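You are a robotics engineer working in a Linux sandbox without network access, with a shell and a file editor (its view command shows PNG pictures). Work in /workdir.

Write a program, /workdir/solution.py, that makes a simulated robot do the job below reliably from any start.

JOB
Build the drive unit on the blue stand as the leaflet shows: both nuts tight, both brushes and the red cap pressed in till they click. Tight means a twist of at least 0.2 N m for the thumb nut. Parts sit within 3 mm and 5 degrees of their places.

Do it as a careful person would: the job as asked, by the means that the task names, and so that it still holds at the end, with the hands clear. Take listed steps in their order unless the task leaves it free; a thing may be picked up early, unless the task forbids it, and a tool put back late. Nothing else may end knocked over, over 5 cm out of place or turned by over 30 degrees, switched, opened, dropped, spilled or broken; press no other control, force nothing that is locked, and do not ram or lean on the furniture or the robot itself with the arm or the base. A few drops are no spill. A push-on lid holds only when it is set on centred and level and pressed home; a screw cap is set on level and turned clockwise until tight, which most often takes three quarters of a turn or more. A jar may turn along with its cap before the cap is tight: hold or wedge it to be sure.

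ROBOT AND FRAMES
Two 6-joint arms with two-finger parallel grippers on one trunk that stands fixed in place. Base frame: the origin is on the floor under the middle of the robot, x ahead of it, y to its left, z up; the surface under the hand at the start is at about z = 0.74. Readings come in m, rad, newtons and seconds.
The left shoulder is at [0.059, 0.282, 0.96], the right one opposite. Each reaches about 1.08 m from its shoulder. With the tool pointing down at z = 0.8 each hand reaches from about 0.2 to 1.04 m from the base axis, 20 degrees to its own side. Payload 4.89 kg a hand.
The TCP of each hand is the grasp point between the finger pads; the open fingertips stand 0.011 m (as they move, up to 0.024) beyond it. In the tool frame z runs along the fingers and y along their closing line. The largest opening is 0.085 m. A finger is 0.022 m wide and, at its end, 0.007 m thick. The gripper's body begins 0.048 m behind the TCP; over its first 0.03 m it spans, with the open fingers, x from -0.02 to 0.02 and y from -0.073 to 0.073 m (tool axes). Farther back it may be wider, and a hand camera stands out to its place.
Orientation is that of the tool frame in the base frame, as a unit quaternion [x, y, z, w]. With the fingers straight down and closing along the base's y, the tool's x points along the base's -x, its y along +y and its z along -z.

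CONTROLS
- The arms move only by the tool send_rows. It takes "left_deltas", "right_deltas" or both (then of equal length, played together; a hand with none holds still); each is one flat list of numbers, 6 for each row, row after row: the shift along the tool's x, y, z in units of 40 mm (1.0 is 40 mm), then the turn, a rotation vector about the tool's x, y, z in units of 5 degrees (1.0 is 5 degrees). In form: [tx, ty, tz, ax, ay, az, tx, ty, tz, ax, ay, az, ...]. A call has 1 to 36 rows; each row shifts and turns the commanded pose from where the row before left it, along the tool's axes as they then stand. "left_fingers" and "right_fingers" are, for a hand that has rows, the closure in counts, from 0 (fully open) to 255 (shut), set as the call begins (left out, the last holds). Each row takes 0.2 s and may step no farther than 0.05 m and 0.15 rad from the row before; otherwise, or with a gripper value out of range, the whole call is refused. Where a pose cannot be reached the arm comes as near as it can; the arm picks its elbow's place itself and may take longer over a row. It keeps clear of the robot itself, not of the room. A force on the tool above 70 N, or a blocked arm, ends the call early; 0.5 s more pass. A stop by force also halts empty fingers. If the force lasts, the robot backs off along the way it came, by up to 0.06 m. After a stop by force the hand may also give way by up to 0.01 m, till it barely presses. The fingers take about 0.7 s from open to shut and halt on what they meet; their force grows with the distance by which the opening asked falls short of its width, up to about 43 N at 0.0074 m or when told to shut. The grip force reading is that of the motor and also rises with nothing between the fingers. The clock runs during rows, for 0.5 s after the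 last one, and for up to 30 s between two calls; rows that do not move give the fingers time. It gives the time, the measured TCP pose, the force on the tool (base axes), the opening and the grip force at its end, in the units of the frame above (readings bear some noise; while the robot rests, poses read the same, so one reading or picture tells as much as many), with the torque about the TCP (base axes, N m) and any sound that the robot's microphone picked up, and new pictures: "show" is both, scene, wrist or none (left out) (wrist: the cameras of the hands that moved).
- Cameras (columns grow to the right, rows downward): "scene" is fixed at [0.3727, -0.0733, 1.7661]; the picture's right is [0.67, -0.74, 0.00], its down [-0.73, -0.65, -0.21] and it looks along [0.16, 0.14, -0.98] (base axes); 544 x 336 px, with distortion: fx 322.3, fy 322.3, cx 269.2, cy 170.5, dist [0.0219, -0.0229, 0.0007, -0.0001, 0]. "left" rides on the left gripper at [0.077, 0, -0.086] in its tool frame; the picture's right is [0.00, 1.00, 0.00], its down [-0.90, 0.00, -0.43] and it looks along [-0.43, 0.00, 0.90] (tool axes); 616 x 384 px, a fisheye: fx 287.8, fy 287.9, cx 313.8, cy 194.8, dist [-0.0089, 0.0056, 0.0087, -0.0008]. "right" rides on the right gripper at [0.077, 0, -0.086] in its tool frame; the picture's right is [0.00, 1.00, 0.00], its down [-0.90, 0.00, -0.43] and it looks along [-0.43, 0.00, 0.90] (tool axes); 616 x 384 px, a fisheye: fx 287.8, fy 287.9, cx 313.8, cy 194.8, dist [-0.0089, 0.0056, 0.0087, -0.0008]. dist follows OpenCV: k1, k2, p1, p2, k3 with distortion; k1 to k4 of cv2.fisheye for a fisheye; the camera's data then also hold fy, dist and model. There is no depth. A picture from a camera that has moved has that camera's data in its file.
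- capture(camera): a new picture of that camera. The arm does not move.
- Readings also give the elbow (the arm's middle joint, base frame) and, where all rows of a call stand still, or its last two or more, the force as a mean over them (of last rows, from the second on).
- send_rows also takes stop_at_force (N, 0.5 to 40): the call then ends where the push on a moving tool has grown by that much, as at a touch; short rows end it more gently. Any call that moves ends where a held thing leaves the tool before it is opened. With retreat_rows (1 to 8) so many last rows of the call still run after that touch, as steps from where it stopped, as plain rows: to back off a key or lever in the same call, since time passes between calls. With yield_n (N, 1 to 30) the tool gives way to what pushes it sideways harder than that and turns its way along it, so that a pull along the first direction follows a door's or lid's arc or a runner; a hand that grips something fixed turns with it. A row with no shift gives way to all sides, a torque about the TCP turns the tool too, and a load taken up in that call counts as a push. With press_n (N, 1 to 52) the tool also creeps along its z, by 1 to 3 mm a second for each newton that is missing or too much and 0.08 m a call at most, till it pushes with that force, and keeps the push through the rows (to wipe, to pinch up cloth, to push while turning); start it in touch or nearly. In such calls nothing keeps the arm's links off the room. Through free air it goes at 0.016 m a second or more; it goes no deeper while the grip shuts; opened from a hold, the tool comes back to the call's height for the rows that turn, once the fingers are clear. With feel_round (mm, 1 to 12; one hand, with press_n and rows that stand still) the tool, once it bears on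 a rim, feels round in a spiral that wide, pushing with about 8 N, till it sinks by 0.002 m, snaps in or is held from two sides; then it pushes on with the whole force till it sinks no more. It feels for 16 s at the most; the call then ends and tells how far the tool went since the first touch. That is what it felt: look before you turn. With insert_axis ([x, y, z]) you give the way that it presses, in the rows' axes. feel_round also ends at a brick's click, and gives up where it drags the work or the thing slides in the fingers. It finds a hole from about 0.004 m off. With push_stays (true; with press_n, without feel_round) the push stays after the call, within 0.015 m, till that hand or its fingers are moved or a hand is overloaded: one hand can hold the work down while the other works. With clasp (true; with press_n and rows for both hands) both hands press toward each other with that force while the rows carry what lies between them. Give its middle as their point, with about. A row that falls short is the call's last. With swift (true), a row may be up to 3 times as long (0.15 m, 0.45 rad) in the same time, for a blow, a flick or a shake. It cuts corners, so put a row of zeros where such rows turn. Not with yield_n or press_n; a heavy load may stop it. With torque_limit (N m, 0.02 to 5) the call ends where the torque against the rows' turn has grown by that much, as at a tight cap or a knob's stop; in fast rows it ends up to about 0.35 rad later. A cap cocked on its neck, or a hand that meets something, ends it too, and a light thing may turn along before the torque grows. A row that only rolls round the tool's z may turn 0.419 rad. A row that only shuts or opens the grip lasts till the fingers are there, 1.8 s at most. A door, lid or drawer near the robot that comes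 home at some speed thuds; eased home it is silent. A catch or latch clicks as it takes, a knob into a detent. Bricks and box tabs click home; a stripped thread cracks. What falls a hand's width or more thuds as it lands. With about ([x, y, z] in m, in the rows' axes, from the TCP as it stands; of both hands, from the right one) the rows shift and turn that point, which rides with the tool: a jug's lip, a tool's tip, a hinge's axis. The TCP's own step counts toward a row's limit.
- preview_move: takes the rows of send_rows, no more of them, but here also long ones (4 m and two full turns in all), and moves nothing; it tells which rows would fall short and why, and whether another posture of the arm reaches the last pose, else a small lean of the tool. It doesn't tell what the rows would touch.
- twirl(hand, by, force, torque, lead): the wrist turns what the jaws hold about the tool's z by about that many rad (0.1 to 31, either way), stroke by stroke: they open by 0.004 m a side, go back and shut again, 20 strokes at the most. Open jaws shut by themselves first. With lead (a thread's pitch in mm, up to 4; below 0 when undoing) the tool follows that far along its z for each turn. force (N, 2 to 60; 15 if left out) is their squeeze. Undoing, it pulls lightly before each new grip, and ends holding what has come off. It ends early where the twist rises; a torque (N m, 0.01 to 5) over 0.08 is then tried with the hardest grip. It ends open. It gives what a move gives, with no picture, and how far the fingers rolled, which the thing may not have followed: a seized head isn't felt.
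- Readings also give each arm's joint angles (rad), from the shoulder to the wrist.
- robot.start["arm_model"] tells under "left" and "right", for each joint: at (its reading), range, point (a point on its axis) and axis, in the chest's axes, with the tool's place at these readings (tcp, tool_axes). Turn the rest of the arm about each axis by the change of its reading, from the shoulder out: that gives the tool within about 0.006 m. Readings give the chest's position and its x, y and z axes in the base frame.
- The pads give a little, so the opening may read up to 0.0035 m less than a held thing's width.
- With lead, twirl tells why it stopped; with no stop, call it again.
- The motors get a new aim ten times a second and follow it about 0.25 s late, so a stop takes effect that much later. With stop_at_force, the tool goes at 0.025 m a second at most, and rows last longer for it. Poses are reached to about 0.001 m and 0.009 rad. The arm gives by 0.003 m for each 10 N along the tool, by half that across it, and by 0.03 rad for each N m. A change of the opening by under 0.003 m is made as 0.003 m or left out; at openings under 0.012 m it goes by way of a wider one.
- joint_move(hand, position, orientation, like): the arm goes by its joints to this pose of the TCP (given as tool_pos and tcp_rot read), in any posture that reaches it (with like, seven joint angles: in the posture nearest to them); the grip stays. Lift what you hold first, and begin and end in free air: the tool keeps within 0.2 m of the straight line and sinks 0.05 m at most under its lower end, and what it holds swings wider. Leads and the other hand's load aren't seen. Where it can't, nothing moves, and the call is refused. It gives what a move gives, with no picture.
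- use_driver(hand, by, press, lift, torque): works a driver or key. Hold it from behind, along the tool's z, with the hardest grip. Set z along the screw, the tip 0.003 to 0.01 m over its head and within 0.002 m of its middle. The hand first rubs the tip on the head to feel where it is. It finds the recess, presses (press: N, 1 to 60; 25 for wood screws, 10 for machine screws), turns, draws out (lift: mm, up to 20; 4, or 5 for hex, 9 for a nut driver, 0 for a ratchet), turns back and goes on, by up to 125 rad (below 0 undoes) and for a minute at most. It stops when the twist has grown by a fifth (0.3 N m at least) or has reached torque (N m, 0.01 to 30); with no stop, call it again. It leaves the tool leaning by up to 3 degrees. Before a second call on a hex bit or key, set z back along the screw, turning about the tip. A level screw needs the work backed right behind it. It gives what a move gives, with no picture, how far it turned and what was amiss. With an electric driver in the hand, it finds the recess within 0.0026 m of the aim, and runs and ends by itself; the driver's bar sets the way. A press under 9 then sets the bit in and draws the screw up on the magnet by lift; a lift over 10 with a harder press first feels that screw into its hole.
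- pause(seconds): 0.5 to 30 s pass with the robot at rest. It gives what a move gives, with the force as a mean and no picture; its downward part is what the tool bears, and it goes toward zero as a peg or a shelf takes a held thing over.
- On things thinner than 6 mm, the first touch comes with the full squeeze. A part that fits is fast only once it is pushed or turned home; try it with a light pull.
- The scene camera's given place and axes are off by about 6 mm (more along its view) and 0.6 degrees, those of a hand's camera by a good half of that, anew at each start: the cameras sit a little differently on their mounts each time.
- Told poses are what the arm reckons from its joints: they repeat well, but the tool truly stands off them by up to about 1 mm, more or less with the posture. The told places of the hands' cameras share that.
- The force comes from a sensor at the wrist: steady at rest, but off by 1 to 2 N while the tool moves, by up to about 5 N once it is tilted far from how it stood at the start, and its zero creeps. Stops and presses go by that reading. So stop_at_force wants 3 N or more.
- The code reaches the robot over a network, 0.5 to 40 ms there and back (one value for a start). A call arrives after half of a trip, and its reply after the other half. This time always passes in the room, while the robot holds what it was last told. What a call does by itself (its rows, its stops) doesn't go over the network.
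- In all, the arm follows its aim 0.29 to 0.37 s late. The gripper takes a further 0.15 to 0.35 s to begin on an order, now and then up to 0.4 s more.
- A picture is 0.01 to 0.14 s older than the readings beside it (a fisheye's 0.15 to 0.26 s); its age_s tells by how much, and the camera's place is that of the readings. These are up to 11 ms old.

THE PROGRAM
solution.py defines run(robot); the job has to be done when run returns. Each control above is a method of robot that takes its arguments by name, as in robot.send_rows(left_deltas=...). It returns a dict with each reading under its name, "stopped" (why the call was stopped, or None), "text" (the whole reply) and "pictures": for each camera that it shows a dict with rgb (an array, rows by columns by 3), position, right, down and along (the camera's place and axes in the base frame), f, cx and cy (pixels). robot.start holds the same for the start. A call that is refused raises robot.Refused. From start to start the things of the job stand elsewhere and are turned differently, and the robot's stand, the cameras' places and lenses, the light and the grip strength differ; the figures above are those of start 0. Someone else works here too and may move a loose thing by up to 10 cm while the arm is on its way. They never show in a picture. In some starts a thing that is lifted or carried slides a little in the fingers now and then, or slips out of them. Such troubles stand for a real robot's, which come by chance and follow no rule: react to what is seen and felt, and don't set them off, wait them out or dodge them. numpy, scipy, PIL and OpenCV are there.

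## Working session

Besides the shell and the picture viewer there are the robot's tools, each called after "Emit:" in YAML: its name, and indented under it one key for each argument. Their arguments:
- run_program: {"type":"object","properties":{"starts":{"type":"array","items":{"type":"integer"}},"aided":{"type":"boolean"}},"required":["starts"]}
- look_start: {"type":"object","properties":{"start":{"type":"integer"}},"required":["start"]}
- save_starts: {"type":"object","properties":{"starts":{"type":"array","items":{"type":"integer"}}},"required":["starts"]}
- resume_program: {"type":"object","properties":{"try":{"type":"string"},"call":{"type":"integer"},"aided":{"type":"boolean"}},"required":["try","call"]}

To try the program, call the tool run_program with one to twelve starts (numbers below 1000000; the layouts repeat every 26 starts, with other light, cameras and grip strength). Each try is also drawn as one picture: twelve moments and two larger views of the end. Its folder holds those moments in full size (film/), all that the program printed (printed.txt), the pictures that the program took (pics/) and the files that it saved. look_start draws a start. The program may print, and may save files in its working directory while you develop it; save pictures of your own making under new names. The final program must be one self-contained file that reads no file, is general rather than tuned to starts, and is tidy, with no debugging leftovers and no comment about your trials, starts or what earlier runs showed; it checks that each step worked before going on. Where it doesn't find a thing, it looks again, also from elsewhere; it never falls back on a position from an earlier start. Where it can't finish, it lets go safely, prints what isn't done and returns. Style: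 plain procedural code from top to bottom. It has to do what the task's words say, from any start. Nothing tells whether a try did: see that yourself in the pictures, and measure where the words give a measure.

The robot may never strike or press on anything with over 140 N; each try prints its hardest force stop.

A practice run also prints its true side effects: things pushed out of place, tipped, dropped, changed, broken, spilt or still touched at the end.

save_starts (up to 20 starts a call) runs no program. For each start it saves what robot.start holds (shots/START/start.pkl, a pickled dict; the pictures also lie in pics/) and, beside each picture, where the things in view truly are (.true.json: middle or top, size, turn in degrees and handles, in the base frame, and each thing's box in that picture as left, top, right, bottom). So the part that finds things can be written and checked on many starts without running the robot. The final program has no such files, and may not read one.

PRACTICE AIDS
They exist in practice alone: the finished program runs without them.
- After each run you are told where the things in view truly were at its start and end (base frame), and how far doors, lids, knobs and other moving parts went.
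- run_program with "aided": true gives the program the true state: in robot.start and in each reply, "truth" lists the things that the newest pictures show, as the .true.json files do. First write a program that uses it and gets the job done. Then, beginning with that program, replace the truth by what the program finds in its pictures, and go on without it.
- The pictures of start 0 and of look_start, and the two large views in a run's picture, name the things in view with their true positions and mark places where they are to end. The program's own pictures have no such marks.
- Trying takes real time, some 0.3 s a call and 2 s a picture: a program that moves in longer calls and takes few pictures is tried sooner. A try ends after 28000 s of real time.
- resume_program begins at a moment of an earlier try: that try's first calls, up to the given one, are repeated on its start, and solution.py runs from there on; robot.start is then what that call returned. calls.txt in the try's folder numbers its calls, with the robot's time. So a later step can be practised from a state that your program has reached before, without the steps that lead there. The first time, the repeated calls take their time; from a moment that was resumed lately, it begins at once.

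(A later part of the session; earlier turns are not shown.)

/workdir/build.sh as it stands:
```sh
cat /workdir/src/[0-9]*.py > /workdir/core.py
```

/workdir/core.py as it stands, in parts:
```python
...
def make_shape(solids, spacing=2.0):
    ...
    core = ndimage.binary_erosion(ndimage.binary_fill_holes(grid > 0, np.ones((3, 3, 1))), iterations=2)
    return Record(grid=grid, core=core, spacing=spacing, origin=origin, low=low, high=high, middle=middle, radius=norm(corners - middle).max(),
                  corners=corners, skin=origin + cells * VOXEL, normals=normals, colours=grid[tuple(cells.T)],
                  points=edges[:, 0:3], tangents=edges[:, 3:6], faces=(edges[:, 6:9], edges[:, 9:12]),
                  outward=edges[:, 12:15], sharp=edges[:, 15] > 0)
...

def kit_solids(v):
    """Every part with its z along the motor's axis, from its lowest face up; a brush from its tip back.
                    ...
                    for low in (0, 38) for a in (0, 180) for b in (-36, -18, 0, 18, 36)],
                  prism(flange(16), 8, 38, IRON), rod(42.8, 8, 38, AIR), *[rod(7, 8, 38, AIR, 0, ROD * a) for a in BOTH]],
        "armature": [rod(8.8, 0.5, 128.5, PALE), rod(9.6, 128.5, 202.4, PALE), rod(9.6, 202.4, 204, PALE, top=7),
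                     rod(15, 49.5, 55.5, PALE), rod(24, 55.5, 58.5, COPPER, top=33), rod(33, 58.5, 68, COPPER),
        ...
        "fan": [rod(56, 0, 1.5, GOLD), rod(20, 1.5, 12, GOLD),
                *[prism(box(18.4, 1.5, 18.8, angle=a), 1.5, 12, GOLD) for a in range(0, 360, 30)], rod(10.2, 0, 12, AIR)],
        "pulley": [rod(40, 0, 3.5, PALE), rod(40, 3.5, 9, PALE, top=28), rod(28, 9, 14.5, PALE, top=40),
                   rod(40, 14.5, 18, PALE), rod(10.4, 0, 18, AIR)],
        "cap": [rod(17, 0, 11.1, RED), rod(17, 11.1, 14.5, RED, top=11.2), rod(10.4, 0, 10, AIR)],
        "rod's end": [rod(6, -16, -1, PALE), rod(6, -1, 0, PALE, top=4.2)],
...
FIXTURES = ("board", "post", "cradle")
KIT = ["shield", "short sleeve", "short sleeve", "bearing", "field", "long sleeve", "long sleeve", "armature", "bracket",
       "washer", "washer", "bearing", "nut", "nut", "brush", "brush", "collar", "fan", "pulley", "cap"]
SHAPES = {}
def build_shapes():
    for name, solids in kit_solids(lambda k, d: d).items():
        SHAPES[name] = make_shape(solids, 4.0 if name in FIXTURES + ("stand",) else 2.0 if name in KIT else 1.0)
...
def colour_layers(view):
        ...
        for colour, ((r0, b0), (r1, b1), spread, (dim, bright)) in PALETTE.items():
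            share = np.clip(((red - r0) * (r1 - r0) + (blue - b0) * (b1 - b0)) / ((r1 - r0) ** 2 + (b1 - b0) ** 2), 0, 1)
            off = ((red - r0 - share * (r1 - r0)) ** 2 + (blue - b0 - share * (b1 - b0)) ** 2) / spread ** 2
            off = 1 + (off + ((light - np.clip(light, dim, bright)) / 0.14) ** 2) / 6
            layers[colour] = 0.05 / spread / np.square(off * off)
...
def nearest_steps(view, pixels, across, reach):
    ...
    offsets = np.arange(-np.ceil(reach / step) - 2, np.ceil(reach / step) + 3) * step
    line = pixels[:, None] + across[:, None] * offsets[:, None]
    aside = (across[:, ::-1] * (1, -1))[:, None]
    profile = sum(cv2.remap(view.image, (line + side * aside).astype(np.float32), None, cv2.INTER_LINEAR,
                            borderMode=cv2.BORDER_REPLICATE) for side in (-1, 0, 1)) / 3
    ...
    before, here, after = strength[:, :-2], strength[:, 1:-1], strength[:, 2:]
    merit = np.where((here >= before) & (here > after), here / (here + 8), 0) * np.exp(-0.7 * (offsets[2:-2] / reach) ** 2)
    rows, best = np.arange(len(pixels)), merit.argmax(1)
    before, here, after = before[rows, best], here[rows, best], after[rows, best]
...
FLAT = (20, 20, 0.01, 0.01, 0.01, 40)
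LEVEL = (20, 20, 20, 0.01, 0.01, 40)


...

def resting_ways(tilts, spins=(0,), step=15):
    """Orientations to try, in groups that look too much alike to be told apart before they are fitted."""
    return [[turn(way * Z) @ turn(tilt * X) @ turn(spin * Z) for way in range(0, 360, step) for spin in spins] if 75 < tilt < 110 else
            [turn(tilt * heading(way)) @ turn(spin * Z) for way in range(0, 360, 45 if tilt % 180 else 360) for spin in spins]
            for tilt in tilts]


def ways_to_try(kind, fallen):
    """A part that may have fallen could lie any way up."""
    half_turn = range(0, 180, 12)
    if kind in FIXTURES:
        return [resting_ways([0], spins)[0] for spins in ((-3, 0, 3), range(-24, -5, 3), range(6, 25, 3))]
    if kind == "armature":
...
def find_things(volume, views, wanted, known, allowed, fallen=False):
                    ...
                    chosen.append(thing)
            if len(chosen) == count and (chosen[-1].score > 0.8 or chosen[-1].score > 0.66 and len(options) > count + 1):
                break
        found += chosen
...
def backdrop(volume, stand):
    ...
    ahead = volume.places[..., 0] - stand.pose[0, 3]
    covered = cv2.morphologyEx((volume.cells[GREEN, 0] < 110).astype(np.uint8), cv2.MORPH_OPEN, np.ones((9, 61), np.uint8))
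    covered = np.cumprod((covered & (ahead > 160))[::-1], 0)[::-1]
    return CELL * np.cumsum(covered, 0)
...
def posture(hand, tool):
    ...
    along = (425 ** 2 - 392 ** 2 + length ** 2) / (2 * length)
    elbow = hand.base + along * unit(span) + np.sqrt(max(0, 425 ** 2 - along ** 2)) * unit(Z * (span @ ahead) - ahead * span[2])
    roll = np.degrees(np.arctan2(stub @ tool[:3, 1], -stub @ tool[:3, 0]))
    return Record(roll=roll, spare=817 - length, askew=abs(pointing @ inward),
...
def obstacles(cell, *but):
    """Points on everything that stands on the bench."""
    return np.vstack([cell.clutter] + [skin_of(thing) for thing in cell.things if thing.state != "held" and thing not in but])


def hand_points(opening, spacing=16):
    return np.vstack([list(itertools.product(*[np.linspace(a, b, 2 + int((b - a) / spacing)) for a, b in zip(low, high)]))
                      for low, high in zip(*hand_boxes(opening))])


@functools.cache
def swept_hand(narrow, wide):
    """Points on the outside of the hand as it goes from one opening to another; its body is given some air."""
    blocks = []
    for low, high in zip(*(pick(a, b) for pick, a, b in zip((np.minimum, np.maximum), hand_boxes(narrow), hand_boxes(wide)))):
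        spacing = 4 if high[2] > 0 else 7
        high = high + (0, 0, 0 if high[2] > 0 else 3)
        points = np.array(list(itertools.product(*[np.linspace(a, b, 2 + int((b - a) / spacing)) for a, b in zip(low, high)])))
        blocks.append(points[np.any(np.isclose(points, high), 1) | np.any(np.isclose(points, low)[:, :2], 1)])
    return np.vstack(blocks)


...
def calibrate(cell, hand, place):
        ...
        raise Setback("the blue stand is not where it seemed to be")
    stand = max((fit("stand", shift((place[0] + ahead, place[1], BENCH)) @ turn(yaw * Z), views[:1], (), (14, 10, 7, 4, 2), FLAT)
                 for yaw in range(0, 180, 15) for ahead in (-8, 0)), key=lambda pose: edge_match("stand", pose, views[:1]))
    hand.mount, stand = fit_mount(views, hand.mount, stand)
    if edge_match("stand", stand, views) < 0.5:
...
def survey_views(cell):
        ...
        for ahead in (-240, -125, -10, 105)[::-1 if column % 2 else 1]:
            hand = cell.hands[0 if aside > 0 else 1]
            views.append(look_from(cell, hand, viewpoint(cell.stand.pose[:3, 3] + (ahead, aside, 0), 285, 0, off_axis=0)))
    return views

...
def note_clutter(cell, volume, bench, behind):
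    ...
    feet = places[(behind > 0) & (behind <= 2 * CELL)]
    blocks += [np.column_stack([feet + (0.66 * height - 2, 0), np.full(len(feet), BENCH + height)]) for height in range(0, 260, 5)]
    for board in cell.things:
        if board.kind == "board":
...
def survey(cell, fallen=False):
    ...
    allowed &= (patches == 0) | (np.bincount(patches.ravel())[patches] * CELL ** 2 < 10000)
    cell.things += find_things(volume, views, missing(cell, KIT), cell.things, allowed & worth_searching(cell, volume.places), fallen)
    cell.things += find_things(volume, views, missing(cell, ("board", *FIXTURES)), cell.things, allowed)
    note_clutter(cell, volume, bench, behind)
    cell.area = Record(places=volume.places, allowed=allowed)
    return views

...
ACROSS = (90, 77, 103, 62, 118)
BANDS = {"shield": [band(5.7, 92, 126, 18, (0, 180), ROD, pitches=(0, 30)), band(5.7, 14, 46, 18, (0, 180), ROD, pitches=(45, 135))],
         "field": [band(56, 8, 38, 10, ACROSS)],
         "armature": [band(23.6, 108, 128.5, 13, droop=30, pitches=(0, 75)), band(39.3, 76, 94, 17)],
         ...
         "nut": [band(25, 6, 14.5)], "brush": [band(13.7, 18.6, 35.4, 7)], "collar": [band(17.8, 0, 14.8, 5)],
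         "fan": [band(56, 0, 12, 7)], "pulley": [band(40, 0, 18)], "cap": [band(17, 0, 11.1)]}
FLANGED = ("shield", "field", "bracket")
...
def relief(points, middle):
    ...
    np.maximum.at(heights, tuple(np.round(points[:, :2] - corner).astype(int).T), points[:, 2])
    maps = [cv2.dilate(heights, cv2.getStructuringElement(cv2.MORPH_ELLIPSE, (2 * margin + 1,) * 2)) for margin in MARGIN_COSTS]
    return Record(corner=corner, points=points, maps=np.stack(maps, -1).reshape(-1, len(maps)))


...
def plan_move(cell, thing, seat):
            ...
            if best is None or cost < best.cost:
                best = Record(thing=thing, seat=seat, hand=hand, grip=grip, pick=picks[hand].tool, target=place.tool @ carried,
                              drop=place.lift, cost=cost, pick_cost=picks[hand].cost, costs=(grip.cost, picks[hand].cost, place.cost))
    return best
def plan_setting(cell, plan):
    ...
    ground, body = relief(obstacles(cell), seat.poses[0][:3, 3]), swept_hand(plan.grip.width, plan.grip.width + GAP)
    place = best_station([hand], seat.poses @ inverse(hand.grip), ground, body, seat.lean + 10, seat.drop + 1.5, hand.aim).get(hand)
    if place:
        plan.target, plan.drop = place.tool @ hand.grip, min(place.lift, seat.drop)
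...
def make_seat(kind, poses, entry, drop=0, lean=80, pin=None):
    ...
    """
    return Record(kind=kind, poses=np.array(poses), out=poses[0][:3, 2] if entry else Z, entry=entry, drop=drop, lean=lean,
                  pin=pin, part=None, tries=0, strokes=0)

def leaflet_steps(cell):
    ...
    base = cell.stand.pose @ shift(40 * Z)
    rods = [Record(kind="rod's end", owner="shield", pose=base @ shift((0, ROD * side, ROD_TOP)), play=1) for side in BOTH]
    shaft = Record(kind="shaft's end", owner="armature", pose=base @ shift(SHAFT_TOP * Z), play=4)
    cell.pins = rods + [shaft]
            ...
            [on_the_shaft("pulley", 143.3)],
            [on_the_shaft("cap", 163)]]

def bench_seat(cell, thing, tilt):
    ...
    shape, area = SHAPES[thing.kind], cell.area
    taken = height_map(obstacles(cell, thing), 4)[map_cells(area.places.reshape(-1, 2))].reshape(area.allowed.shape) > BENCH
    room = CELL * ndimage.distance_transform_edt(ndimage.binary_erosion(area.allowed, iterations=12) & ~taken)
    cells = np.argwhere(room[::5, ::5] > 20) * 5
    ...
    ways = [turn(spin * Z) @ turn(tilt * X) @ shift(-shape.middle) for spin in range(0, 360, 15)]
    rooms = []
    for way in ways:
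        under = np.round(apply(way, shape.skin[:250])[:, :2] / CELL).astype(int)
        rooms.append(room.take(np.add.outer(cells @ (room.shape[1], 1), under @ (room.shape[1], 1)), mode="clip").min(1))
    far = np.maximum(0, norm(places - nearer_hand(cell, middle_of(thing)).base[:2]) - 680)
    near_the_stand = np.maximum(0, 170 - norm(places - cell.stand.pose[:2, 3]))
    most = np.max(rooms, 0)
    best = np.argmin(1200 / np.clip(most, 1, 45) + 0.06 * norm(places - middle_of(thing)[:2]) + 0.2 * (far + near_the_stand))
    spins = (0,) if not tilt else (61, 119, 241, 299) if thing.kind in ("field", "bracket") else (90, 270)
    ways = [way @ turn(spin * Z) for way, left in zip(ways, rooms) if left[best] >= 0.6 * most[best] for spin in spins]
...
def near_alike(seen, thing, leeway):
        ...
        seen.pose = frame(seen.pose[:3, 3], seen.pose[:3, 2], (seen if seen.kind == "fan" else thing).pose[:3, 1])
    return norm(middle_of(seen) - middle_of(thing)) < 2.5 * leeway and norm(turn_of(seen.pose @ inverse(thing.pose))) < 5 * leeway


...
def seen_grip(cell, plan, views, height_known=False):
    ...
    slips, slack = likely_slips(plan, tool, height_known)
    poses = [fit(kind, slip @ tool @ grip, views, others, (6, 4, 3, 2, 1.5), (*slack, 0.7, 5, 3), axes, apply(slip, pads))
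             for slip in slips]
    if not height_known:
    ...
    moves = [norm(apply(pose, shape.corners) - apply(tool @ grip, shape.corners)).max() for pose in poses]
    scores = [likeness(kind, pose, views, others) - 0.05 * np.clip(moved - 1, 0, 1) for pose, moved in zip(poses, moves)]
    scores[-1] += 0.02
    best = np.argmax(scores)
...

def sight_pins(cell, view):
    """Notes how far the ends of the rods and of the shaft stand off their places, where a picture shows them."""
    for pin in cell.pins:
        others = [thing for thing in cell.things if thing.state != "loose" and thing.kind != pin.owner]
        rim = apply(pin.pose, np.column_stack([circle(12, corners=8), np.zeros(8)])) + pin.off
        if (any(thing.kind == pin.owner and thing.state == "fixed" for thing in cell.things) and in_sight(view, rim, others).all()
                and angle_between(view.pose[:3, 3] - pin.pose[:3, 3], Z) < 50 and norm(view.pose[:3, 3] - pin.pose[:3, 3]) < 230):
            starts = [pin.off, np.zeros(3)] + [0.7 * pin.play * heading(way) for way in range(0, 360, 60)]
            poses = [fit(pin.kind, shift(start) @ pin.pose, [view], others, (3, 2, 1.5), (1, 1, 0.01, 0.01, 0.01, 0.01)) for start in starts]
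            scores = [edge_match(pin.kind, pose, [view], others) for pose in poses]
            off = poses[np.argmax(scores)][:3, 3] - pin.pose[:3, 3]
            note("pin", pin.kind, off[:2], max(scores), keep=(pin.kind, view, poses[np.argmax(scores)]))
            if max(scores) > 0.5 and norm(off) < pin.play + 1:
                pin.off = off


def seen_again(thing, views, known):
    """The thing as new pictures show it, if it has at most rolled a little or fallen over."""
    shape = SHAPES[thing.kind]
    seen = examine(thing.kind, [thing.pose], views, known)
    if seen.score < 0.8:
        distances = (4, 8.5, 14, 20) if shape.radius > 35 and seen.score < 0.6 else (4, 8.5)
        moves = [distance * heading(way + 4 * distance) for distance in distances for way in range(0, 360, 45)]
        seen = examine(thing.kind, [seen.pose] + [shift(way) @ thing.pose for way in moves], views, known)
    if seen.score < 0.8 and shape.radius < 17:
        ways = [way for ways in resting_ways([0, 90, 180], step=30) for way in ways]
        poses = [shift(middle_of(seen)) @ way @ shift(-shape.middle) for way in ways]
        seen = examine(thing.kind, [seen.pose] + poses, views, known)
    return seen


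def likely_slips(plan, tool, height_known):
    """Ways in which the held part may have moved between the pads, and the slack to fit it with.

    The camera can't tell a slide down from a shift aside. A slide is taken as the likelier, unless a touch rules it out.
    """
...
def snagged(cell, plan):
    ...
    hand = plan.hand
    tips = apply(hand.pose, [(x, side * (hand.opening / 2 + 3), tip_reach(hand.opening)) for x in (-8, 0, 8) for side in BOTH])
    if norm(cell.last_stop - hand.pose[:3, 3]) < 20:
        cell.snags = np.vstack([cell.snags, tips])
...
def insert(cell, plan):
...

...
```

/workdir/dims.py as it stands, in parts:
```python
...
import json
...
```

```bash
cd /workdir; cp -r src src_029; cat >> ed.py <<'E'
def order(files, layout):
    "layout: {file: (header, [names])}; moves top-level functions between files"
    import glob
    blocks={};heads={}
    for f in files:
        p=glob.glob(f'/workdir/src/{f}_*')[0];parts=re.split(r'\n\n\n+(?=def |@)|(?<=\w)\n\n(?=def )',open(p).read().strip('\n'))
        heads[f]=(p,parts[0])
        for b in parts[1:]: blocks[re.search(r'def (\w+)\(',b).group(1)]=b.strip('\n')
    for f,names in layout.items():
        p,h=heads[f] if f in heads else (f'/workdir/src/{f[0]}','# '+'-'*64+' '+f[1])
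        open(p,'w').write(h+('\n\n' if '\n' not in h else '\n\n\n')+'\n\n\n'.join(blocks.pop(n) for n in names.split())+'\n\n\n')
    assert not blocks,blocks.keys()
E
python3 - <<'E'
from ed import *
sub(25,'rod(17, 0, 11.1, RED), rod(17, 11.1, 14.5, RED, top=11.2)','rod(17, 0, 11.7, RED), rod(17, 11.7, 15.1, RED, top=11.2)')
sub(75,'band(17, 0, 11.1)','band(17, 0, 11.7)')
sub(78,'"cap", 163','"cap", 162.4')
sub(40,'LEVEL = (20, 20, 20, 0.01, 0.01, 40)\n','')
sub(70,'    cell.area = Record(places=volume.places, allowed=allowed)\n    return views','    cell.area = Record(places=volume.places, allowed=allowed)')
put(80,'''
def seen_again(thing, views, known):
    """The thing as new pictures show it, if it has at most rolled a little or fallen over."""
    shape = SHAPES[thing.kind]
    seen = examine(thing.kind, [thing.pose], views, known)
    if seen.score < 0.8:
        distances = (4, 8.5, 14, 20) if shape.radius > 35 and seen.score < 0.6 else (4, 8.5)
        moves = [distance * heading(way + 4 * distance) for distance in distances for way in range(0, 360, 45)]
        seen = examine(thing.kind, [seen.pose] + [shift(way) @ thing.pose for way in moves], views, known)
    if seen.score < 0.8 and shape.radius < 17:
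        ways = [way for ways in resting_ways([0, 90, 180], step=30) for way in ways]
        fallen = examine(thing.kind, [shift(middle_of(seen)) @ way @ shift(-shape.middle) for way in ways], views, known)
        seen = examine(thing.kind, [seen.pose, shift(middle_of(fallen) - middle_of(thing)) @ thing.pose], views, known)
        if fallen.score > seen.score + 0.04 * (fallen.pose[2, 2] < seen.pose[2, 2]):
            seen = fallen
    return seen
''')
sub(87,'''    for _ in range(5):
        settle(cell, hand, start, 17)''','''    for extra in (0.06, 0.06, 0.06, 0, 0, 0):
        settle(cell, hand, start, 17)''')
sub(87,'''        stiff_strokes += "torque" in (send(cell, hand, poses, press_n=48, torque_limit=twist_wanted(seat)) or "")
''','''        stopped = send(cell, hand, poses, press_n=48, torque_limit=twist_wanted(seat) + extra)
        stiff_strokes += "torque" in (stopped or "")
''')
sub(87,'        if stopped or seat.strokes > 20 or seat.strokes % 10 == 1: note("stroke",','        note(stopped or seat.strokes > 20 or seat.strokes % 10 == 1, "stroke",')
sub('harness.py',"def note(tag,*a,hand=None,keep=None):\n","def note(tag,*a,hand=None,keep=None):\n    if a[:1] and isinstance(a[0],str) and a[0]=='stroke':\n        if not tag: return\n        tag,a=a[0],a[1:]\n")
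order([70,78,80,85,87],{
 70:'look_from blue_patch calibrate find_stand nearer_hand survey_views grown note_clutter missing worth_searching survey search_round',
 78:'make_seat leaflet_steps resting_tilts bench_seat neighbours lying_on plan_aside plan_for next_move hemmed_in',
 80:'straight feel_to seen_again near_alike neighbours_nudged look_closely snagged centred pick_up',
 ('82_held.py','watching what the hand holds'):'neighbours_of_hand likely_slips seen_grip views_from_the_side view_against_other_ground sight_pins check_grip still_held',
 85:'way_left tool_before over_its_seat bring aim_by_bracket approach advance aim_again wiggle back_out insert let_go set_down unit_so_far views_of_seat seen_in_seat stuck_height take_again count_as_fitted fetch fill',
 ('86_recover.py','after a setback'):'put_back empty_hand account_for recover',
 87:'hand_at_the_unit twist_wanted roll turn_by_the_rim turn_by_the_top screw_down clicks push_from_both_sides press_brushes press_cap'})
E
sh build.sh; python3 -m pyflakes core.py 2>&1 | head; grep -vE '^\s*(note|checkpoint)\(' core.py | awk 'length>120' | wc -l; grep -nE '' src/*.py | grep -vE ':\s*(note|checkpoint)\(' | awk -F: '{l=$0; sub(/^[^:]*:[^:]*:/,"",l); if (length(l)>120) print $1":"$2":"length(l)}' | tr '\n' ' '
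```

```text
python3.13: No module named pyflakes
48
src/20_shapes.py:118:143 src/25_parts.py:26:122 src/25_parts.py:46:122 src/25_parts.py:61:121 src/35_colours.py:42:121 src/40_fit.py:48:123 src/45_find.py:11:134 src/45_find.py:12:126 src/45_find.py:39:121 src/45_find.py:221:121 src/45_find.py:231:123 src/60_arms.py:46:128 src/65_clear.py:8:126 src/65_clear.py:12:122 src/65_clear.py:20:126 src/65_clear.py:23:127 src/70_survey.py:34:129 src/70_survey.py:35:123 src/70_survey.py:72:122 src/70_survey.py:88:131 src/70_survey.py:124:134 src/75_grasp.py:16:133 src/75_grasp.py:71:128 src/75_grasp.py:131:127 src/75_grasp.py:132:134 src/75_grasp.py:140:132 src/78_seats.py:13:123 src/78_seats.py:20:123 src/78_seats.py:60:124 src/78_seats.py:68:121 src/78_seats.py:72:125 src/80_pick.py:23:121 src/80_pick.py:35:130 src/80_pick.py:79:127 src/82_held.py:10:121 src/82_held.py:31:122 src/82_held.py:36:121 src/82_held.py:70:130 src/82_held.py:71:130 src/82_held.py:73:141 src/85_fit.py:82:131 src/85_fit.py:114:127 src/85_fit.py:164:121 src/85_fit.py:219:121 src/87_fasten.py:18:122 src/87_fasten.py:33:125 src/87_fasten.py:47:124 src/90_run.py:68:124 
```

```bash
cd /workdir; python3 - <<'E'
from ed import *
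sub(20,'''    return Record(grid=grid, core=core, spacing=spacing, origin=origin, low=low, high=high, middle=middle, radius=norm(corners - middle).max(),
                  corners=corners, skin=''','''    return Record(grid=grid, core=core, spacing=spacing, origin=origin, low=low, high=high, middle=middle,
                  corners=corners, radius=norm(corners - middle).max(),
                  skin=''')
sub(25,'def kit_solids(v):','def kit_solids():');sub(25,'kit_solids(lambda k, d: d)','kit_solids()')
sub('dims.py','import json\n','import json\nkit_solids=lambda v:core.kit_solids()\n')
sub(25,'''rod(42.8, 8, 38, AIR), *[rod(7, 8''','''rod(42.8, 8, 38, AIR),
                  *[rod(7, 8''')
sub(25,'''for a in range(0, 360, 30)], rod(10.2''','''for a in range(0, 360, 30)],
                rod(10.2''')
sub(25,'''"armature", "bracket",
       "washer",''','''"armature",
       "bracket", "washer",''')
sub(35,'''            share = np.clip(((red - r0) * (r1 - r0) + (blue - b0) * (b1 - b0)) / ((r1 - r0) ** 2 + (b1 - b0) ** 2), 0, 1)
            off = ((red - r0 - share * (r1 - r0)) ** 2 + (blue - b0 - share * (b1 - b0)) ** 2) / spread ** 2
''','''            redder, bluer = r1 - r0, b1 - b0
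            share = np.clip(((red - r0) * redder + (blue - b0) * bluer) / (redder ** 2 + bluer ** 2), 0, 1)
            off = ((red - r0 - share * redder) ** 2 + (blue - b0 - share * bluer) ** 2) / spread ** 2
''')
sub(40,'''    merit = np.where((here >= before) & (here > after), here / (here + 8), 0) * np.exp(-0.7 * (offsets[2:-2] / reach) ** 2)
''','''    nearness = np.exp(-0.7 * (offsets[2:-2] / reach) ** 2)
    merit = np.where((here >= before) & (here > after), here / (here + 8), 0) * nearness
''')
put(45,'''
def resting_ways(tilts, spins=(0,), step=15):
    """Orientations to try, in groups that look too much alike to be told apart before they are fitted."""
    groups = []
    for tilt in tilts:
        if 75 < tilt < 110:
            ways = [turn(way * Z) @ turn(tilt * X) for way in range(0, 360, step)]
        else:
            ways = [turn(tilt * heading(way)) for way in range(0, 360, 45 if tilt % 180 else 360)]
        groups.append([way @ turn(spin * Z) for way in ways for spin in spins])
    return groups
''')
sub(45,'''            if len(chosen) == count and (chosen[-1].score > 0.8 or chosen[-1].score > 0.66 and len(options) > count + 1):
''','''            if len(chosen) == count and chosen[-1].score > (0.66 if len(options) > count + 1 else 0.8):
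''')
sub(45,'''    covered = cv2.morphologyEx((volume.cells[GREEN, 0] < 110).astype(np.uint8), cv2.MORPH_OPEN, np.ones((9, 61), np.uint8))
''','''    covered = (volume.cells[GREEN, 0] < 110).astype(np.uint8)
    covered = cv2.morphologyEx(covered, cv2.MORPH_OPEN, np.ones((9, 61), np.uint8))
''')
sub(60,'''    elbow = hand.base + along * unit(span) + np.sqrt(max(0, 425 ** 2 - along ** 2)) * unit(Z * (span @ ahead) - ahead * span[2])
''','''    upward = unit(Z * (span @ ahead) - ahead * span[2])
    elbow = hand.base + along * unit(span) + np.sqrt(max(0, 425 ** 2 - along ** 2)) * upward
''')
sub(65,'''    return np.vstack([cell.clutter] + [skin_of(thing) for thing in cell.things if thing.state != "held" and thing not in but])
''','''    things = [thing for thing in cell.things if thing.state != "held" and thing not in but]
    return np.vstack([cell.clutter] + [skin_of(thing) for thing in things])


def box_points(low, high, spacing):
    return np.array(list(itertools.product(*[np.linspace(a, b, 2 + int((b - a) / spacing)) for a, b in zip(low, high)])))
''')
sub(65,'''    return np.array(list(itertools.product(*[np.linspace(a, b, 2 + int((b - a) / spacing)) for a, b in zip(low, high)])))
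''','''    steps = [np.linspace(a, b, 2 + int((b - a) / spacing)) for a, b in zip(low, high)]
    return np.array(list(itertools.product(*steps)))
''')
put(65,'''
def hand_points(opening, spacing=16):
    return np.vstack([box_points(low, high, spacing) for low, high in zip(*hand_boxes(opening))])


@functools.cache
def swept_hand(narrow, wide):
    """Points on the outside of the hand as it goes from one opening to another; its body is given some air."""
    lows, highs = zip(hand_boxes(narrow), hand_boxes(wide))
    blocks = []
    for low, high in zip(np.minimum(*lows), np.maximum(*highs)):
        spacing, air = (4, 0) if high[2] > 0 else (7, 3)
        points = box_points(low, high + air * Z, spacing)
        blocks.append(points[np.any(np.isclose(points, high + air * Z), 1) | np.any(np.isclose(points, low)[:, :2], 1)])
    return np.vstack(blocks)
''')
sub(70,'''    stand = max((fit("stand", shift((place[0] + ahead, place[1], BENCH)) @ turn(yaw * Z), views[:1], (), (14, 10, 7, 4, 2), FLAT)
                 for yaw in range(0, 180, 15) for ahead in (-8, 0)), key=lambda pose: edge_match("stand", pose, views[:1]))
''','''    starts = [shift((place[0] + ahead, place[1], BENCH)) @ turn(yaw * Z)
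              for yaw in range(0, 180, 15) for ahead in (-8, 0)]
    stands = [fit("stand", start, views[:1], (), (14, 10, 7, 4, 2), FLAT) for start in starts]
    stand = max(stands, key=lambda pose: edge_match("stand", pose, views[:1]))
''')
sub(70,'''            hand = cell.hands[0 if aside > 0 else 1]
            views.append(look_from(cell, hand, viewpoint(cell.stand.pose[:3, 3] + (ahead, aside, 0), 285, 0, off_axis=0)))
''','''            hand, place = cell.hands[0 if aside > 0 else 1], cell.stand.pose[:3, 3] + (ahead, aside, 0)
            views.append(look_from(cell, hand, viewpoint(place, 285, 0, off_axis=0)))
''')
sub(70,'''np.full(len(feet), BENCH + height)]) for height in range(0, 260, 5)]''','''np.full(len(feet), BENCH + height)])
               for height in range(0, 260, 5)]''')
sub(70,'''    cell.things += find_things(volume, views, missing(cell, KIT), cell.things, allowed & worth_searching(cell, volume.places), fallen)
''','''    likely = allowed & worth_searching(cell, volume.places)
    cell.things += find_things(volume, views, missing(cell, KIT), cell.things, likely, fallen)
''')
sub(75,'''pitches=(0, 30)), band(5.7, 14''','''pitches=(0, 30)),
                    band(5.7, 14''')
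sub(75,'''    maps = [cv2.dilate(heights, cv2.getStructuringElement(cv2.MORPH_ELLIPSE, (2 * margin + 1,) * 2)) for margin in MARGIN_COSTS]
''','''    maps = [cv2.dilate(heights, cv2.getStructuringElement(cv2.MORPH_ELLIPSE, (2 * margin + 1,) * 2))
            for margin in MARGIN_COSTS]
''')
sub(75,'''pick=picks[hand].tool, target=place.tool @ carried,
                              drop=place.lift, cost=cost, pick_cost=picks[hand].cost, costs=(grip.cost, picks[hand].cost, place.cost))''','''pick=picks[hand].tool,
                              target=place.tool @ carried, drop=place.lift, cost=cost, pick_cost=picks[hand].cost)''')
sub(85,'np.array(plan.costs)','np.array([plan.grip.cost, plan.pick_cost, plan.cost])')
sub(75,'''    place = best_station([hand], seat.poses @ inverse(hand.grip), ground, body, seat.lean + 10, seat.drop + 1.5, hand.aim).get(hand)
''','''    tools = seat.poses @ inverse(hand.grip)
    place = best_station([hand], tools, ground, body, seat.lean + 10, seat.drop + 1.5, hand.aim).get(hand)
''')
sub(78,'''entry=entry, drop=drop, lean=lean,
                  pin=pin,''','''entry=entry, drop=drop,
                  lean=lean, pin=pin,''')
sub(78,'''ROD_TOP)), play=1) for side in BOTH]''','''ROD_TOP)), play=1)
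            for side in BOTH]''')
sub(78,'''    taken = height_map(obstacles(cell, thing), 4)[map_cells(area.places.reshape(-1, 2))].reshape(area.allowed.shape) > BENCH
''','''    heights = height_map(obstacles(cell, thing), 4)[map_cells(area.places.reshape(-1, 2))]
    taken = heights.reshape(area.allowed.shape) > BENCH
''')
sub(78,'''    rooms = []
''','''    rooms, strides = [], (room.shape[1], 1)
''')
sub(78,'''cells @ (room.shape[1], 1), under @ (room.shape[1], 1))''','''cells @ strides, under @ strides)''')
sub(78,'''    most = np.max(rooms, 0)
    best = np.argmin(1200 / np.clip(most, 1, 45) + 0.06 * norm(places - middle_of(thing)[:2]) + 0.2 * (far + near_the_stand))
''','''    most, distance = np.max(rooms, 0), norm(places - middle_of(thing)[:2])
    best = np.argmin(1200 / np.clip(most, 1, 45) + 0.06 * distance + 0.2 * (far + near_the_stand))
''')
sub(80,'''        ways = [way for ways in resting_ways([0, 90, 180], step=30) for way in ways]
        fallen = examine(thing.kind, [shift(middle_of(seen)) @ way @ shift(-shape.middle) for way in ways], views, known)
''','''        poses = [shift(middle_of(seen)) @ way @ shift(-shape.middle)
                 for ways in resting_ways([0, 90, 180], step=30) for way in ways]
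        fallen = examine(thing.kind, poses, views, known)
''')
sub(80,'''    return norm(middle_of(seen) - middle_of(thing)) < 2.5 * leeway and norm(turn_of(seen.pose @ inverse(thing.pose))) < 5 * leeway
''','''    moved, turned = norm(middle_of(seen) - middle_of(thing)), norm(turn_of(seen.pose @ inverse(thing.pose)))
    return moved < 2.5 * leeway and turned < 5 * leeway
''')
sub(80,'''    tips = apply(hand.pose, [(x, side * (hand.opening / 2 + 3), tip_reach(hand.opening)) for x in (-8, 0, 8) for side in BOTH])
''','''    tips = [(x, side * (hand.opening / 2 + 3), tip_reach(hand.opening)) for x in (-8, 0, 8) for side in BOTH]
''');sub(80,'np.vstack([cell.snags, tips])','np.vstack([cell.snags, apply(hand.pose, tips)])')
sub(82,"A slide is taken as the likelier, unless a touch rules it out.","A slide is likelier, unless a touch rules it out.")
sub(82,'''    poses = [fit(kind, slip @ tool @ grip, views, others, (6, 4, 3, 2, 1.5), (*slack, 0.7, 5, 3), axes, apply(slip, pads))
             for slip in slips]''','''    poses = [fit(kind, slip @ tool @ grip, views, others, (6, 4, 3, 2, 1.5), (*slack, 0.7, 5, 3), axes,
                 apply(slip, pads)) for slip in slips]''')
sub(82,'''np.clip(moved - 1, 0, 1) for pose, moved''','''np.clip(moved - 1, 0, 1)
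              for pose, moved''')
put(82,'''
def sight_pins(cell, view):
    """Notes how far the ends of the rods and of the shaft stand off their places, where a picture shows them."""
    for pin in cell.pins:
        others = [thing for thing in cell.things if thing.state != "loose" and thing.kind != pin.owner]
        rim = apply(pin.pose, np.column_stack([circle(12, corners=8), np.zeros(8)])) + pin.off
        sight = view.pose[:3, 3] - pin.pose[:3, 3]
        there = any(thing.kind == pin.owner and thing.state == "fixed" for thing in cell.things)
        if there and in_sight(view, rim, others).all() and angle_between(sight, Z) < 50 and norm(sight) < 230:
            starts = [pin.off, np.zeros(3)] + [0.7 * pin.play * heading(way) for way in range(0, 360, 60)]
            poses = [fit(pin.kind, shift(start) @ pin.pose, [view], others, (3, 2, 1.5), (1, 1, 0.01, 0.01, 0.01, 0.01))
                     for start in starts]
            scores = [edge_match(pin.kind, pose, [view], others) for pose in poses]
            off = poses[np.argmax(scores)][:3, 3] - pin.pose[:3, 3]
            note("pin", pin.kind, off[:2], max(scores), keep=(pin.kind, view, poses[np.argmax(scores)]))
            if max(scores) > 0.5 and norm(off) < pin.play + 1:
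                pin.off = off
''')
sub(85,'''            send(cell, hand, 3 * [hand.aim], press_n=8, feel_round=touches + 1, insert_axis=list(-seat.out @ hand.aim[:3, :3]))
''','''            inward = list(-seat.out @ hand.aim[:3, :3])
            send(cell, hand, 3 * [hand.aim], press_n=8, feel_round=touches + 1, insert_axis=inward)
''')
sub(85,'''    poses = [shift(plan.target[:3, :3] @ heading(50 * k) * radius * np.sin(np.pi * k / 24)) @ tool_before(plan, depth - 1 - k / 12)
             for k in range(1, 25)]''','''    poses = [shift(plan.target[:3, :3] @ heading(50 * k) * radius * np.sin(np.pi * k / 24))
             @ tool_before(plan, depth - 1 - k / 12) for k in range(1, 25)]''')
sub(85,'''    fits = [seen_in_seat(cell, plan, views, height, (0.6, 0.6, 2, 4, 4, 1)) for height in np.arange(4, plan.drop + 6, 3)]
''','''    heights = np.arange(4, plan.drop + 6, 3)
    fits = [seen_in_seat(cell, plan, views, height, (0.6, 0.6, 2, 4, 4, 1)) for height in heights]
''')
sub(85,'''        height = not arrived and stuck_height(cell, plan, [view]) and stuck_height(cell, plan, views_of_seat(cell, plan))
''','''        seems_stuck = not arrived and stuck_height(cell, plan, [view])
        height = stuck_height(cell, plan, views_of_seat(cell, plan)) if seems_stuck else 0
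''')
sub(87,'''    stopped = send(cell, hand, [between(hand.aim, goal, share) for share in np.linspace(0, 1, count)], opening, **options)
''','''    poses = [between(hand.aim, goal, share) for share in np.linspace(0, 1, count)]
    stopped = send(cell, hand, poses, opening, **options)
''')
sub(87,'''    while not roll(cell, hand, tool(STROKE / 2), 35) and stiff_strokes < 3 and (stiff_strokes or seat.strokes < last_stroke):
''','''    while (not roll(cell, hand, tool(STROKE / 2), 35) and stiff_strokes < 3
           and (stiff_strokes or seat.strokes < last_stroke)):
''')
sub(87,'''"""Where the pads slip on a nut's rim, the fingertips pressed on its top give more twist. Tells whether it got tight."""''','''"""Where the pads slip on a nut's rim, the fingertips pressed on its top twist harder. Tells whether it got tight."""''')
sub(87,'''"""Where the pads slip on a nut's rim, the fingertips pressed on its top twist harder. Tells whether it got tight."""''','''"""Fingertips pressed on a nut's top twist harder than pads that slip on its rim. Tells whether it got tight."""''')
E
cat src/90_run.py | tail -30; cat dev.py | head -30
```

```text
            checkpoint(cell, seat)
        else:
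            raise Setback(f"could not fit the {seat.kind}")
    if step[0].kind == "brush":
        insist(cell, "press the brushes in", press_brushes, step)
    if step[0].kind == "cap":
        insist(cell, "press the cap on", press_cap, step[0])


def withdraw(cell):
    for hand in sorted(cell.hands, key=lambda hand: -hand.aim[2, 3]):
        park(cell, hand)


def run(robot):
    build_shapes()
    cell = make_cell(robot)
    try:
        find_stand(cell)
        survey(cell)
        cell.steps = leaflet_steps(cell)
        attempt(cell, clear_the_stand)
        for step in cell.steps:
            do_step(cell, step)
        print("The drive unit is built.")
    except Setback as setback:
        print(f"Not finished: {setback}. Not fitted:", [seat.kind for step in cell.steps for seat in step if not seat.part])
    attempt(cell, withdraw)


import os; os.environ['OPENBLAS_NUM_THREADS']='1'; os.system('sh /workdir/build.sh')
from core import *
import core, cam, pickle, time, glob
from truth import truth
from tools_view import grid
NAME={'end shield':'shield','field stack':'field','motor armature':'armature','brush bracket':'bracket','ball bearing':'bearing','thick washer':'washer','shaft collar':'collar','cooling fan':'fan','belt pulley':'pulley','thumb nut':'nut','carbon brush':'brush'}
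def raw_views(i,mounts=None):
    "survey+calibration views; tcp reconstructed from told camera pose"
    V=[]
    for p in cam.dataset(i):
        R=cam.Rc(p)@NOMINAL_MOUNT[:3,:3].T
        v=make_view(p,Record(held=None,name=p['hand'],pose=shift(p['position']*1000-R@NOMINAL_MOUNT[:3,3]),opening=85,tint=None,mount=mounts[p['hand']] if mounts else NOMINAL_MOUNT));v.file=p['file'];v.hand=p['hand'];V.append(v)
    for W in (V[24:31],V[31:]):
        t=bench_tint(W)
        for v in V:
            if v.hand==W[0].hand: v.tint=t
    return V
def draw(view,items,s=3,box=None,others=(),margin=12,size=None):
    "items: (kind,pose); returns BGR crop with edge dots"
    P=[]
    for kind,pose in items:
        sh=SHAPES[kind];ch=visible_edges(sh,pose,view,others,most=500);P.append(project(view,apply(pose,sh.points[ch])))
    if box is None:
        A=np.vstack([project(view,apply(p,SHAPES[k].corners)) for k,p in items]);c=(A.min(0)+A.max(0))/2;r=(A.max(0)-A.min(0)).max()/2+margin
        box=[int(x) for x in (*(c-r),*(c+r))]
    if size: s=size/max(box[2]-box[0],box[3]-box[1])
    M=np.array([[s,0,-s*box[0]],[0,s,-s*box[1]]],float)
    im=cv2.warpAffine(view.image,M,(int(s*(box[2]-box[0])),int(s*(box[3]-box[1]))),flags=cv2.INTER_CUBIC)
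    im=np.clip(im,0,255).astype(np.uint8)[:,:,::-1].copy()
    for k,p in enumerate(P):
```

```bash
cd /workdir; python3 - <<'E'
from ed import *
put(90,'''
def run(robot):
    build_shapes()
    cell, steps_done = make_cell(robot), 0
    try:
        insist(cell, "find the blue stand", find_stand)
        cell.steps = leaflet_steps(cell)
        insist(cell, "look over the bench", survey)
        attempt(cell, clear_the_stand)
        for step in cell.steps:
            do_step(cell, step)
            steps_done += 1
        print("The drive unit is built.")
    except Setback as setback:
        left = [seat.kind for step in cell.steps[steps_done:] for seat in step] or KIT
        print(f"Not finished: {setback}. The steps with these parts are not done: {', '.join(left)}.")
    attempt(cell, withdraw)
''')
E
cat > strip.py <<'E'
import re,subprocess
subprocess.run(['sh','/workdir/build.sh'])
s=open('/workdir/core.py').read()
s=re.sub(r'^ *(note\(|checkpoint\(|LOG\b).*\n','',s,flags=re.M)
s=re.sub(r'\n{4,}','\n\n\n',s).rstrip('\n')+'\n'
s=re.sub(r'\n+(# -{20,})',r'\n\n\n\1',s)
open('/workdir/final.py','w').write(s);compile(s,'f','exec')
import ast,builtins
T=ast.parse(s);loads={n.id for n in ast.walk(T) if isinstance(n,ast.Name) and isinstance(n.ctx,ast.Load)}
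top=set()
for n in T.body:
    if isinstance(n,(ast.FunctionDef,ast.ClassDef)): top.add(n.name)
    elif isinstance(n,(ast.Import,ast.ImportFrom)): top|={a.asname or a.name for a in n.names}
    else: top|={m.id for m in ast.walk(n) if isinstance(m,ast.Name) and isinstance(m.ctx,ast.Store)}
print('unused globals',top-loads)
for f in T.body:
    if isinstance(f,ast.FunctionDef):
        st={m.id for m in ast.walk(f) if isinstance(m,ast.Name) and isinstance(m.ctx,ast.Store)}|{a.arg for a in ast.walk(f) if isinstance(a,ast.arg)}|{m.name for m in ast.walk(f) if isinstance(m,(ast.FunctionDef,ast.ExceptHandler)) and m is not f}
        ld={m.id for m in ast.walk(f) if isinstance(m,ast.Name) and isinstance(m.ctx,ast.Load)}
        u=st-ld-{'_'};d=ld-st-top-set(dir(builtins));sh=st&top
        if u or d or sh: print(f.name,'unused',u or '','undefined',d or '','shadows',sh or '')
print(len(s.split('\n')),'lines; long:',[(i+1,len(l)) for i,l in enumerate(s.split('\n')) if len(l)>120])
E
python3 strip.py; sh mk.sh; cat t11.py; timeout 250 python3 t11.py 7 2>&1 | tail -8 | cut -c1-400
```

```text
unused globals {'run', 'sight_lines'}
nearest_steps unused  undefined  shadows {'line'}
posture unused  undefined  shadows {'roll'}
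clicks unused  undefined  shadows {'line'}
2219 lines; long: [(622, 121)]
from dims import *
import sys
build_shapes();base=load_state(None,'s20_78.pkl')
for i in map(int,sys.argv[1:]):
    cell=load_state(None,f'cells/{i}.pkl');out=[];t=time.time();cell.steps=leaflet_steps(cell);cell.set_aside=[]
    for th in [x for x in cell.things if hemmed_in(cell,x)]:
        p=plan_aside(cell,th);out.append(f'CLEAR {th.kind} {(middle_of(th)-cell.stand.pose[:3,3])[:2].round()} '+(f'p{p.grip.pitch} w{p.grip.width:.0f} c{p.costs[1]:.1f}' if p else 'FAIL'))
        if p: th.pose=p.target
    for step in cell.steps:
      for seat in step:
        for n in range(4):
            parts=[x for x in cell.things if x.kind==seat.kind and x.state=='loose']
            if not parts: out.append(f'NO {seat.kind}');break
            th=min(parts,key=lambda part:(len(lying_on(cell,part)),-part.score))
            try: p=next_move(cell,th,seat)
            except Setback as e: out.append(f'FAIL {seat.kind} {middle_of(th).round()}');th.pose=seat.poses[0];th.state='fixed';break
            if p.seat is not seat or p.costs[1]>2.9 or p.costs[2]>3.9 or abs(p.grip.pitch)>45 and seat.kind not in('brush','armature'):
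                out.append(f"{'' if p.seat is seat else 'ASIDE('+seat.kind+') '}{p.thing.kind} {p.hand.name[0]} p{p.grip.pitch} w{p.grip.width:.0f} lean{angle_between(p.pick[:3,2],-Z):.0f} c{p.costs[1]:.1f}/{p.costs[2]:.1f}")
            p.thing.pose=p.target;cell.set_aside.append(p.thing)
            if p.seat is seat: p.thing.state='fixed';break
    print(i,f'{time.time()-t:.0f}s','; '.join(out),flush=True)
Traceback (most recent call last):
  File "/workdir/t11.py", line 17, in <module>
    if p.seat is not seat or p.costs[1]>2.9 or p.costs[2]>3.9 or abs(p.grip.pitch)>45 and seat.kind not in('brush','armature'):
                             ^^^^^^^
AttributeError: 'Record' object has no attribute 'costs'. Did you mean: 'cost'?
```

```bash
cd /workdir; sed -i 's/p\.costs\[1\]/p.pick_cost/g; s/p\.costs\[2\]/(p.cost-p.pick_cost-p.grip.cost)/g' t11.py t22.py; python3 - <<'E'
from ed import *
import re
s=open('src/30_camera.py').read();m=re.search(r'def sight_lines.*?\n\n\n',s,re.S);open('dev.py','a').write('\n'+m.group(0))
cut(30,'sight_lines')
sub(40,'    line = pixels[:, None]','    samples = pixels[:, None]');sub(40,'(line + side * aside)','(samples + side * aside)')
sub(87,'def roll(','def twist(');sub(87,'roll(cell','twist(cell',0)
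sub(87,'line for line in cell.reply["text"].splitlines() if line.startswith','text for text in cell.reply["text"].splitlines() if text.startswith')
E
python3 strip.py; sed -n 611p final.py; sh mk.sh; timeout 250 python3 t11.py 7 2>&1 | tail -8 | cut -c1-400; cp cells/16.pkl /tmp/; timeout 250 python3 t12.py 16 2>&1 | tail -3 | cut -c1-300
```

```text
unused globals {'run'}
2208 lines; long: [(611, 121)]
    places = np.stack(np.meshgrid(np.arange(low[0], high[0], CELL), np.arange(low[1], high[1], CELL), indexing="ij"), -1)
7 37s ASIDE(nut) nut l p-135 w25 lean45 c1.5/1.7
16 29s [] [] []
```

```bash
cd /workdir; python3 - <<'E'
from ed import *
sub(45,'''    places = np.stack(np.meshgrid(np.arange(low[0], high[0], CELL), np.arange(low[1], high[1], CELL), indexing="ij"), -1)
''','''    places = np.stack(np.meshgrid(*[np.arange(low[axis], high[axis], CELL) for axis in (0, 1)], indexing="ij"), -1)
''')
E
python3 strip.py; sh mk.sh
```

```text
unused globals {'run'}
2208 lines; long: []
```

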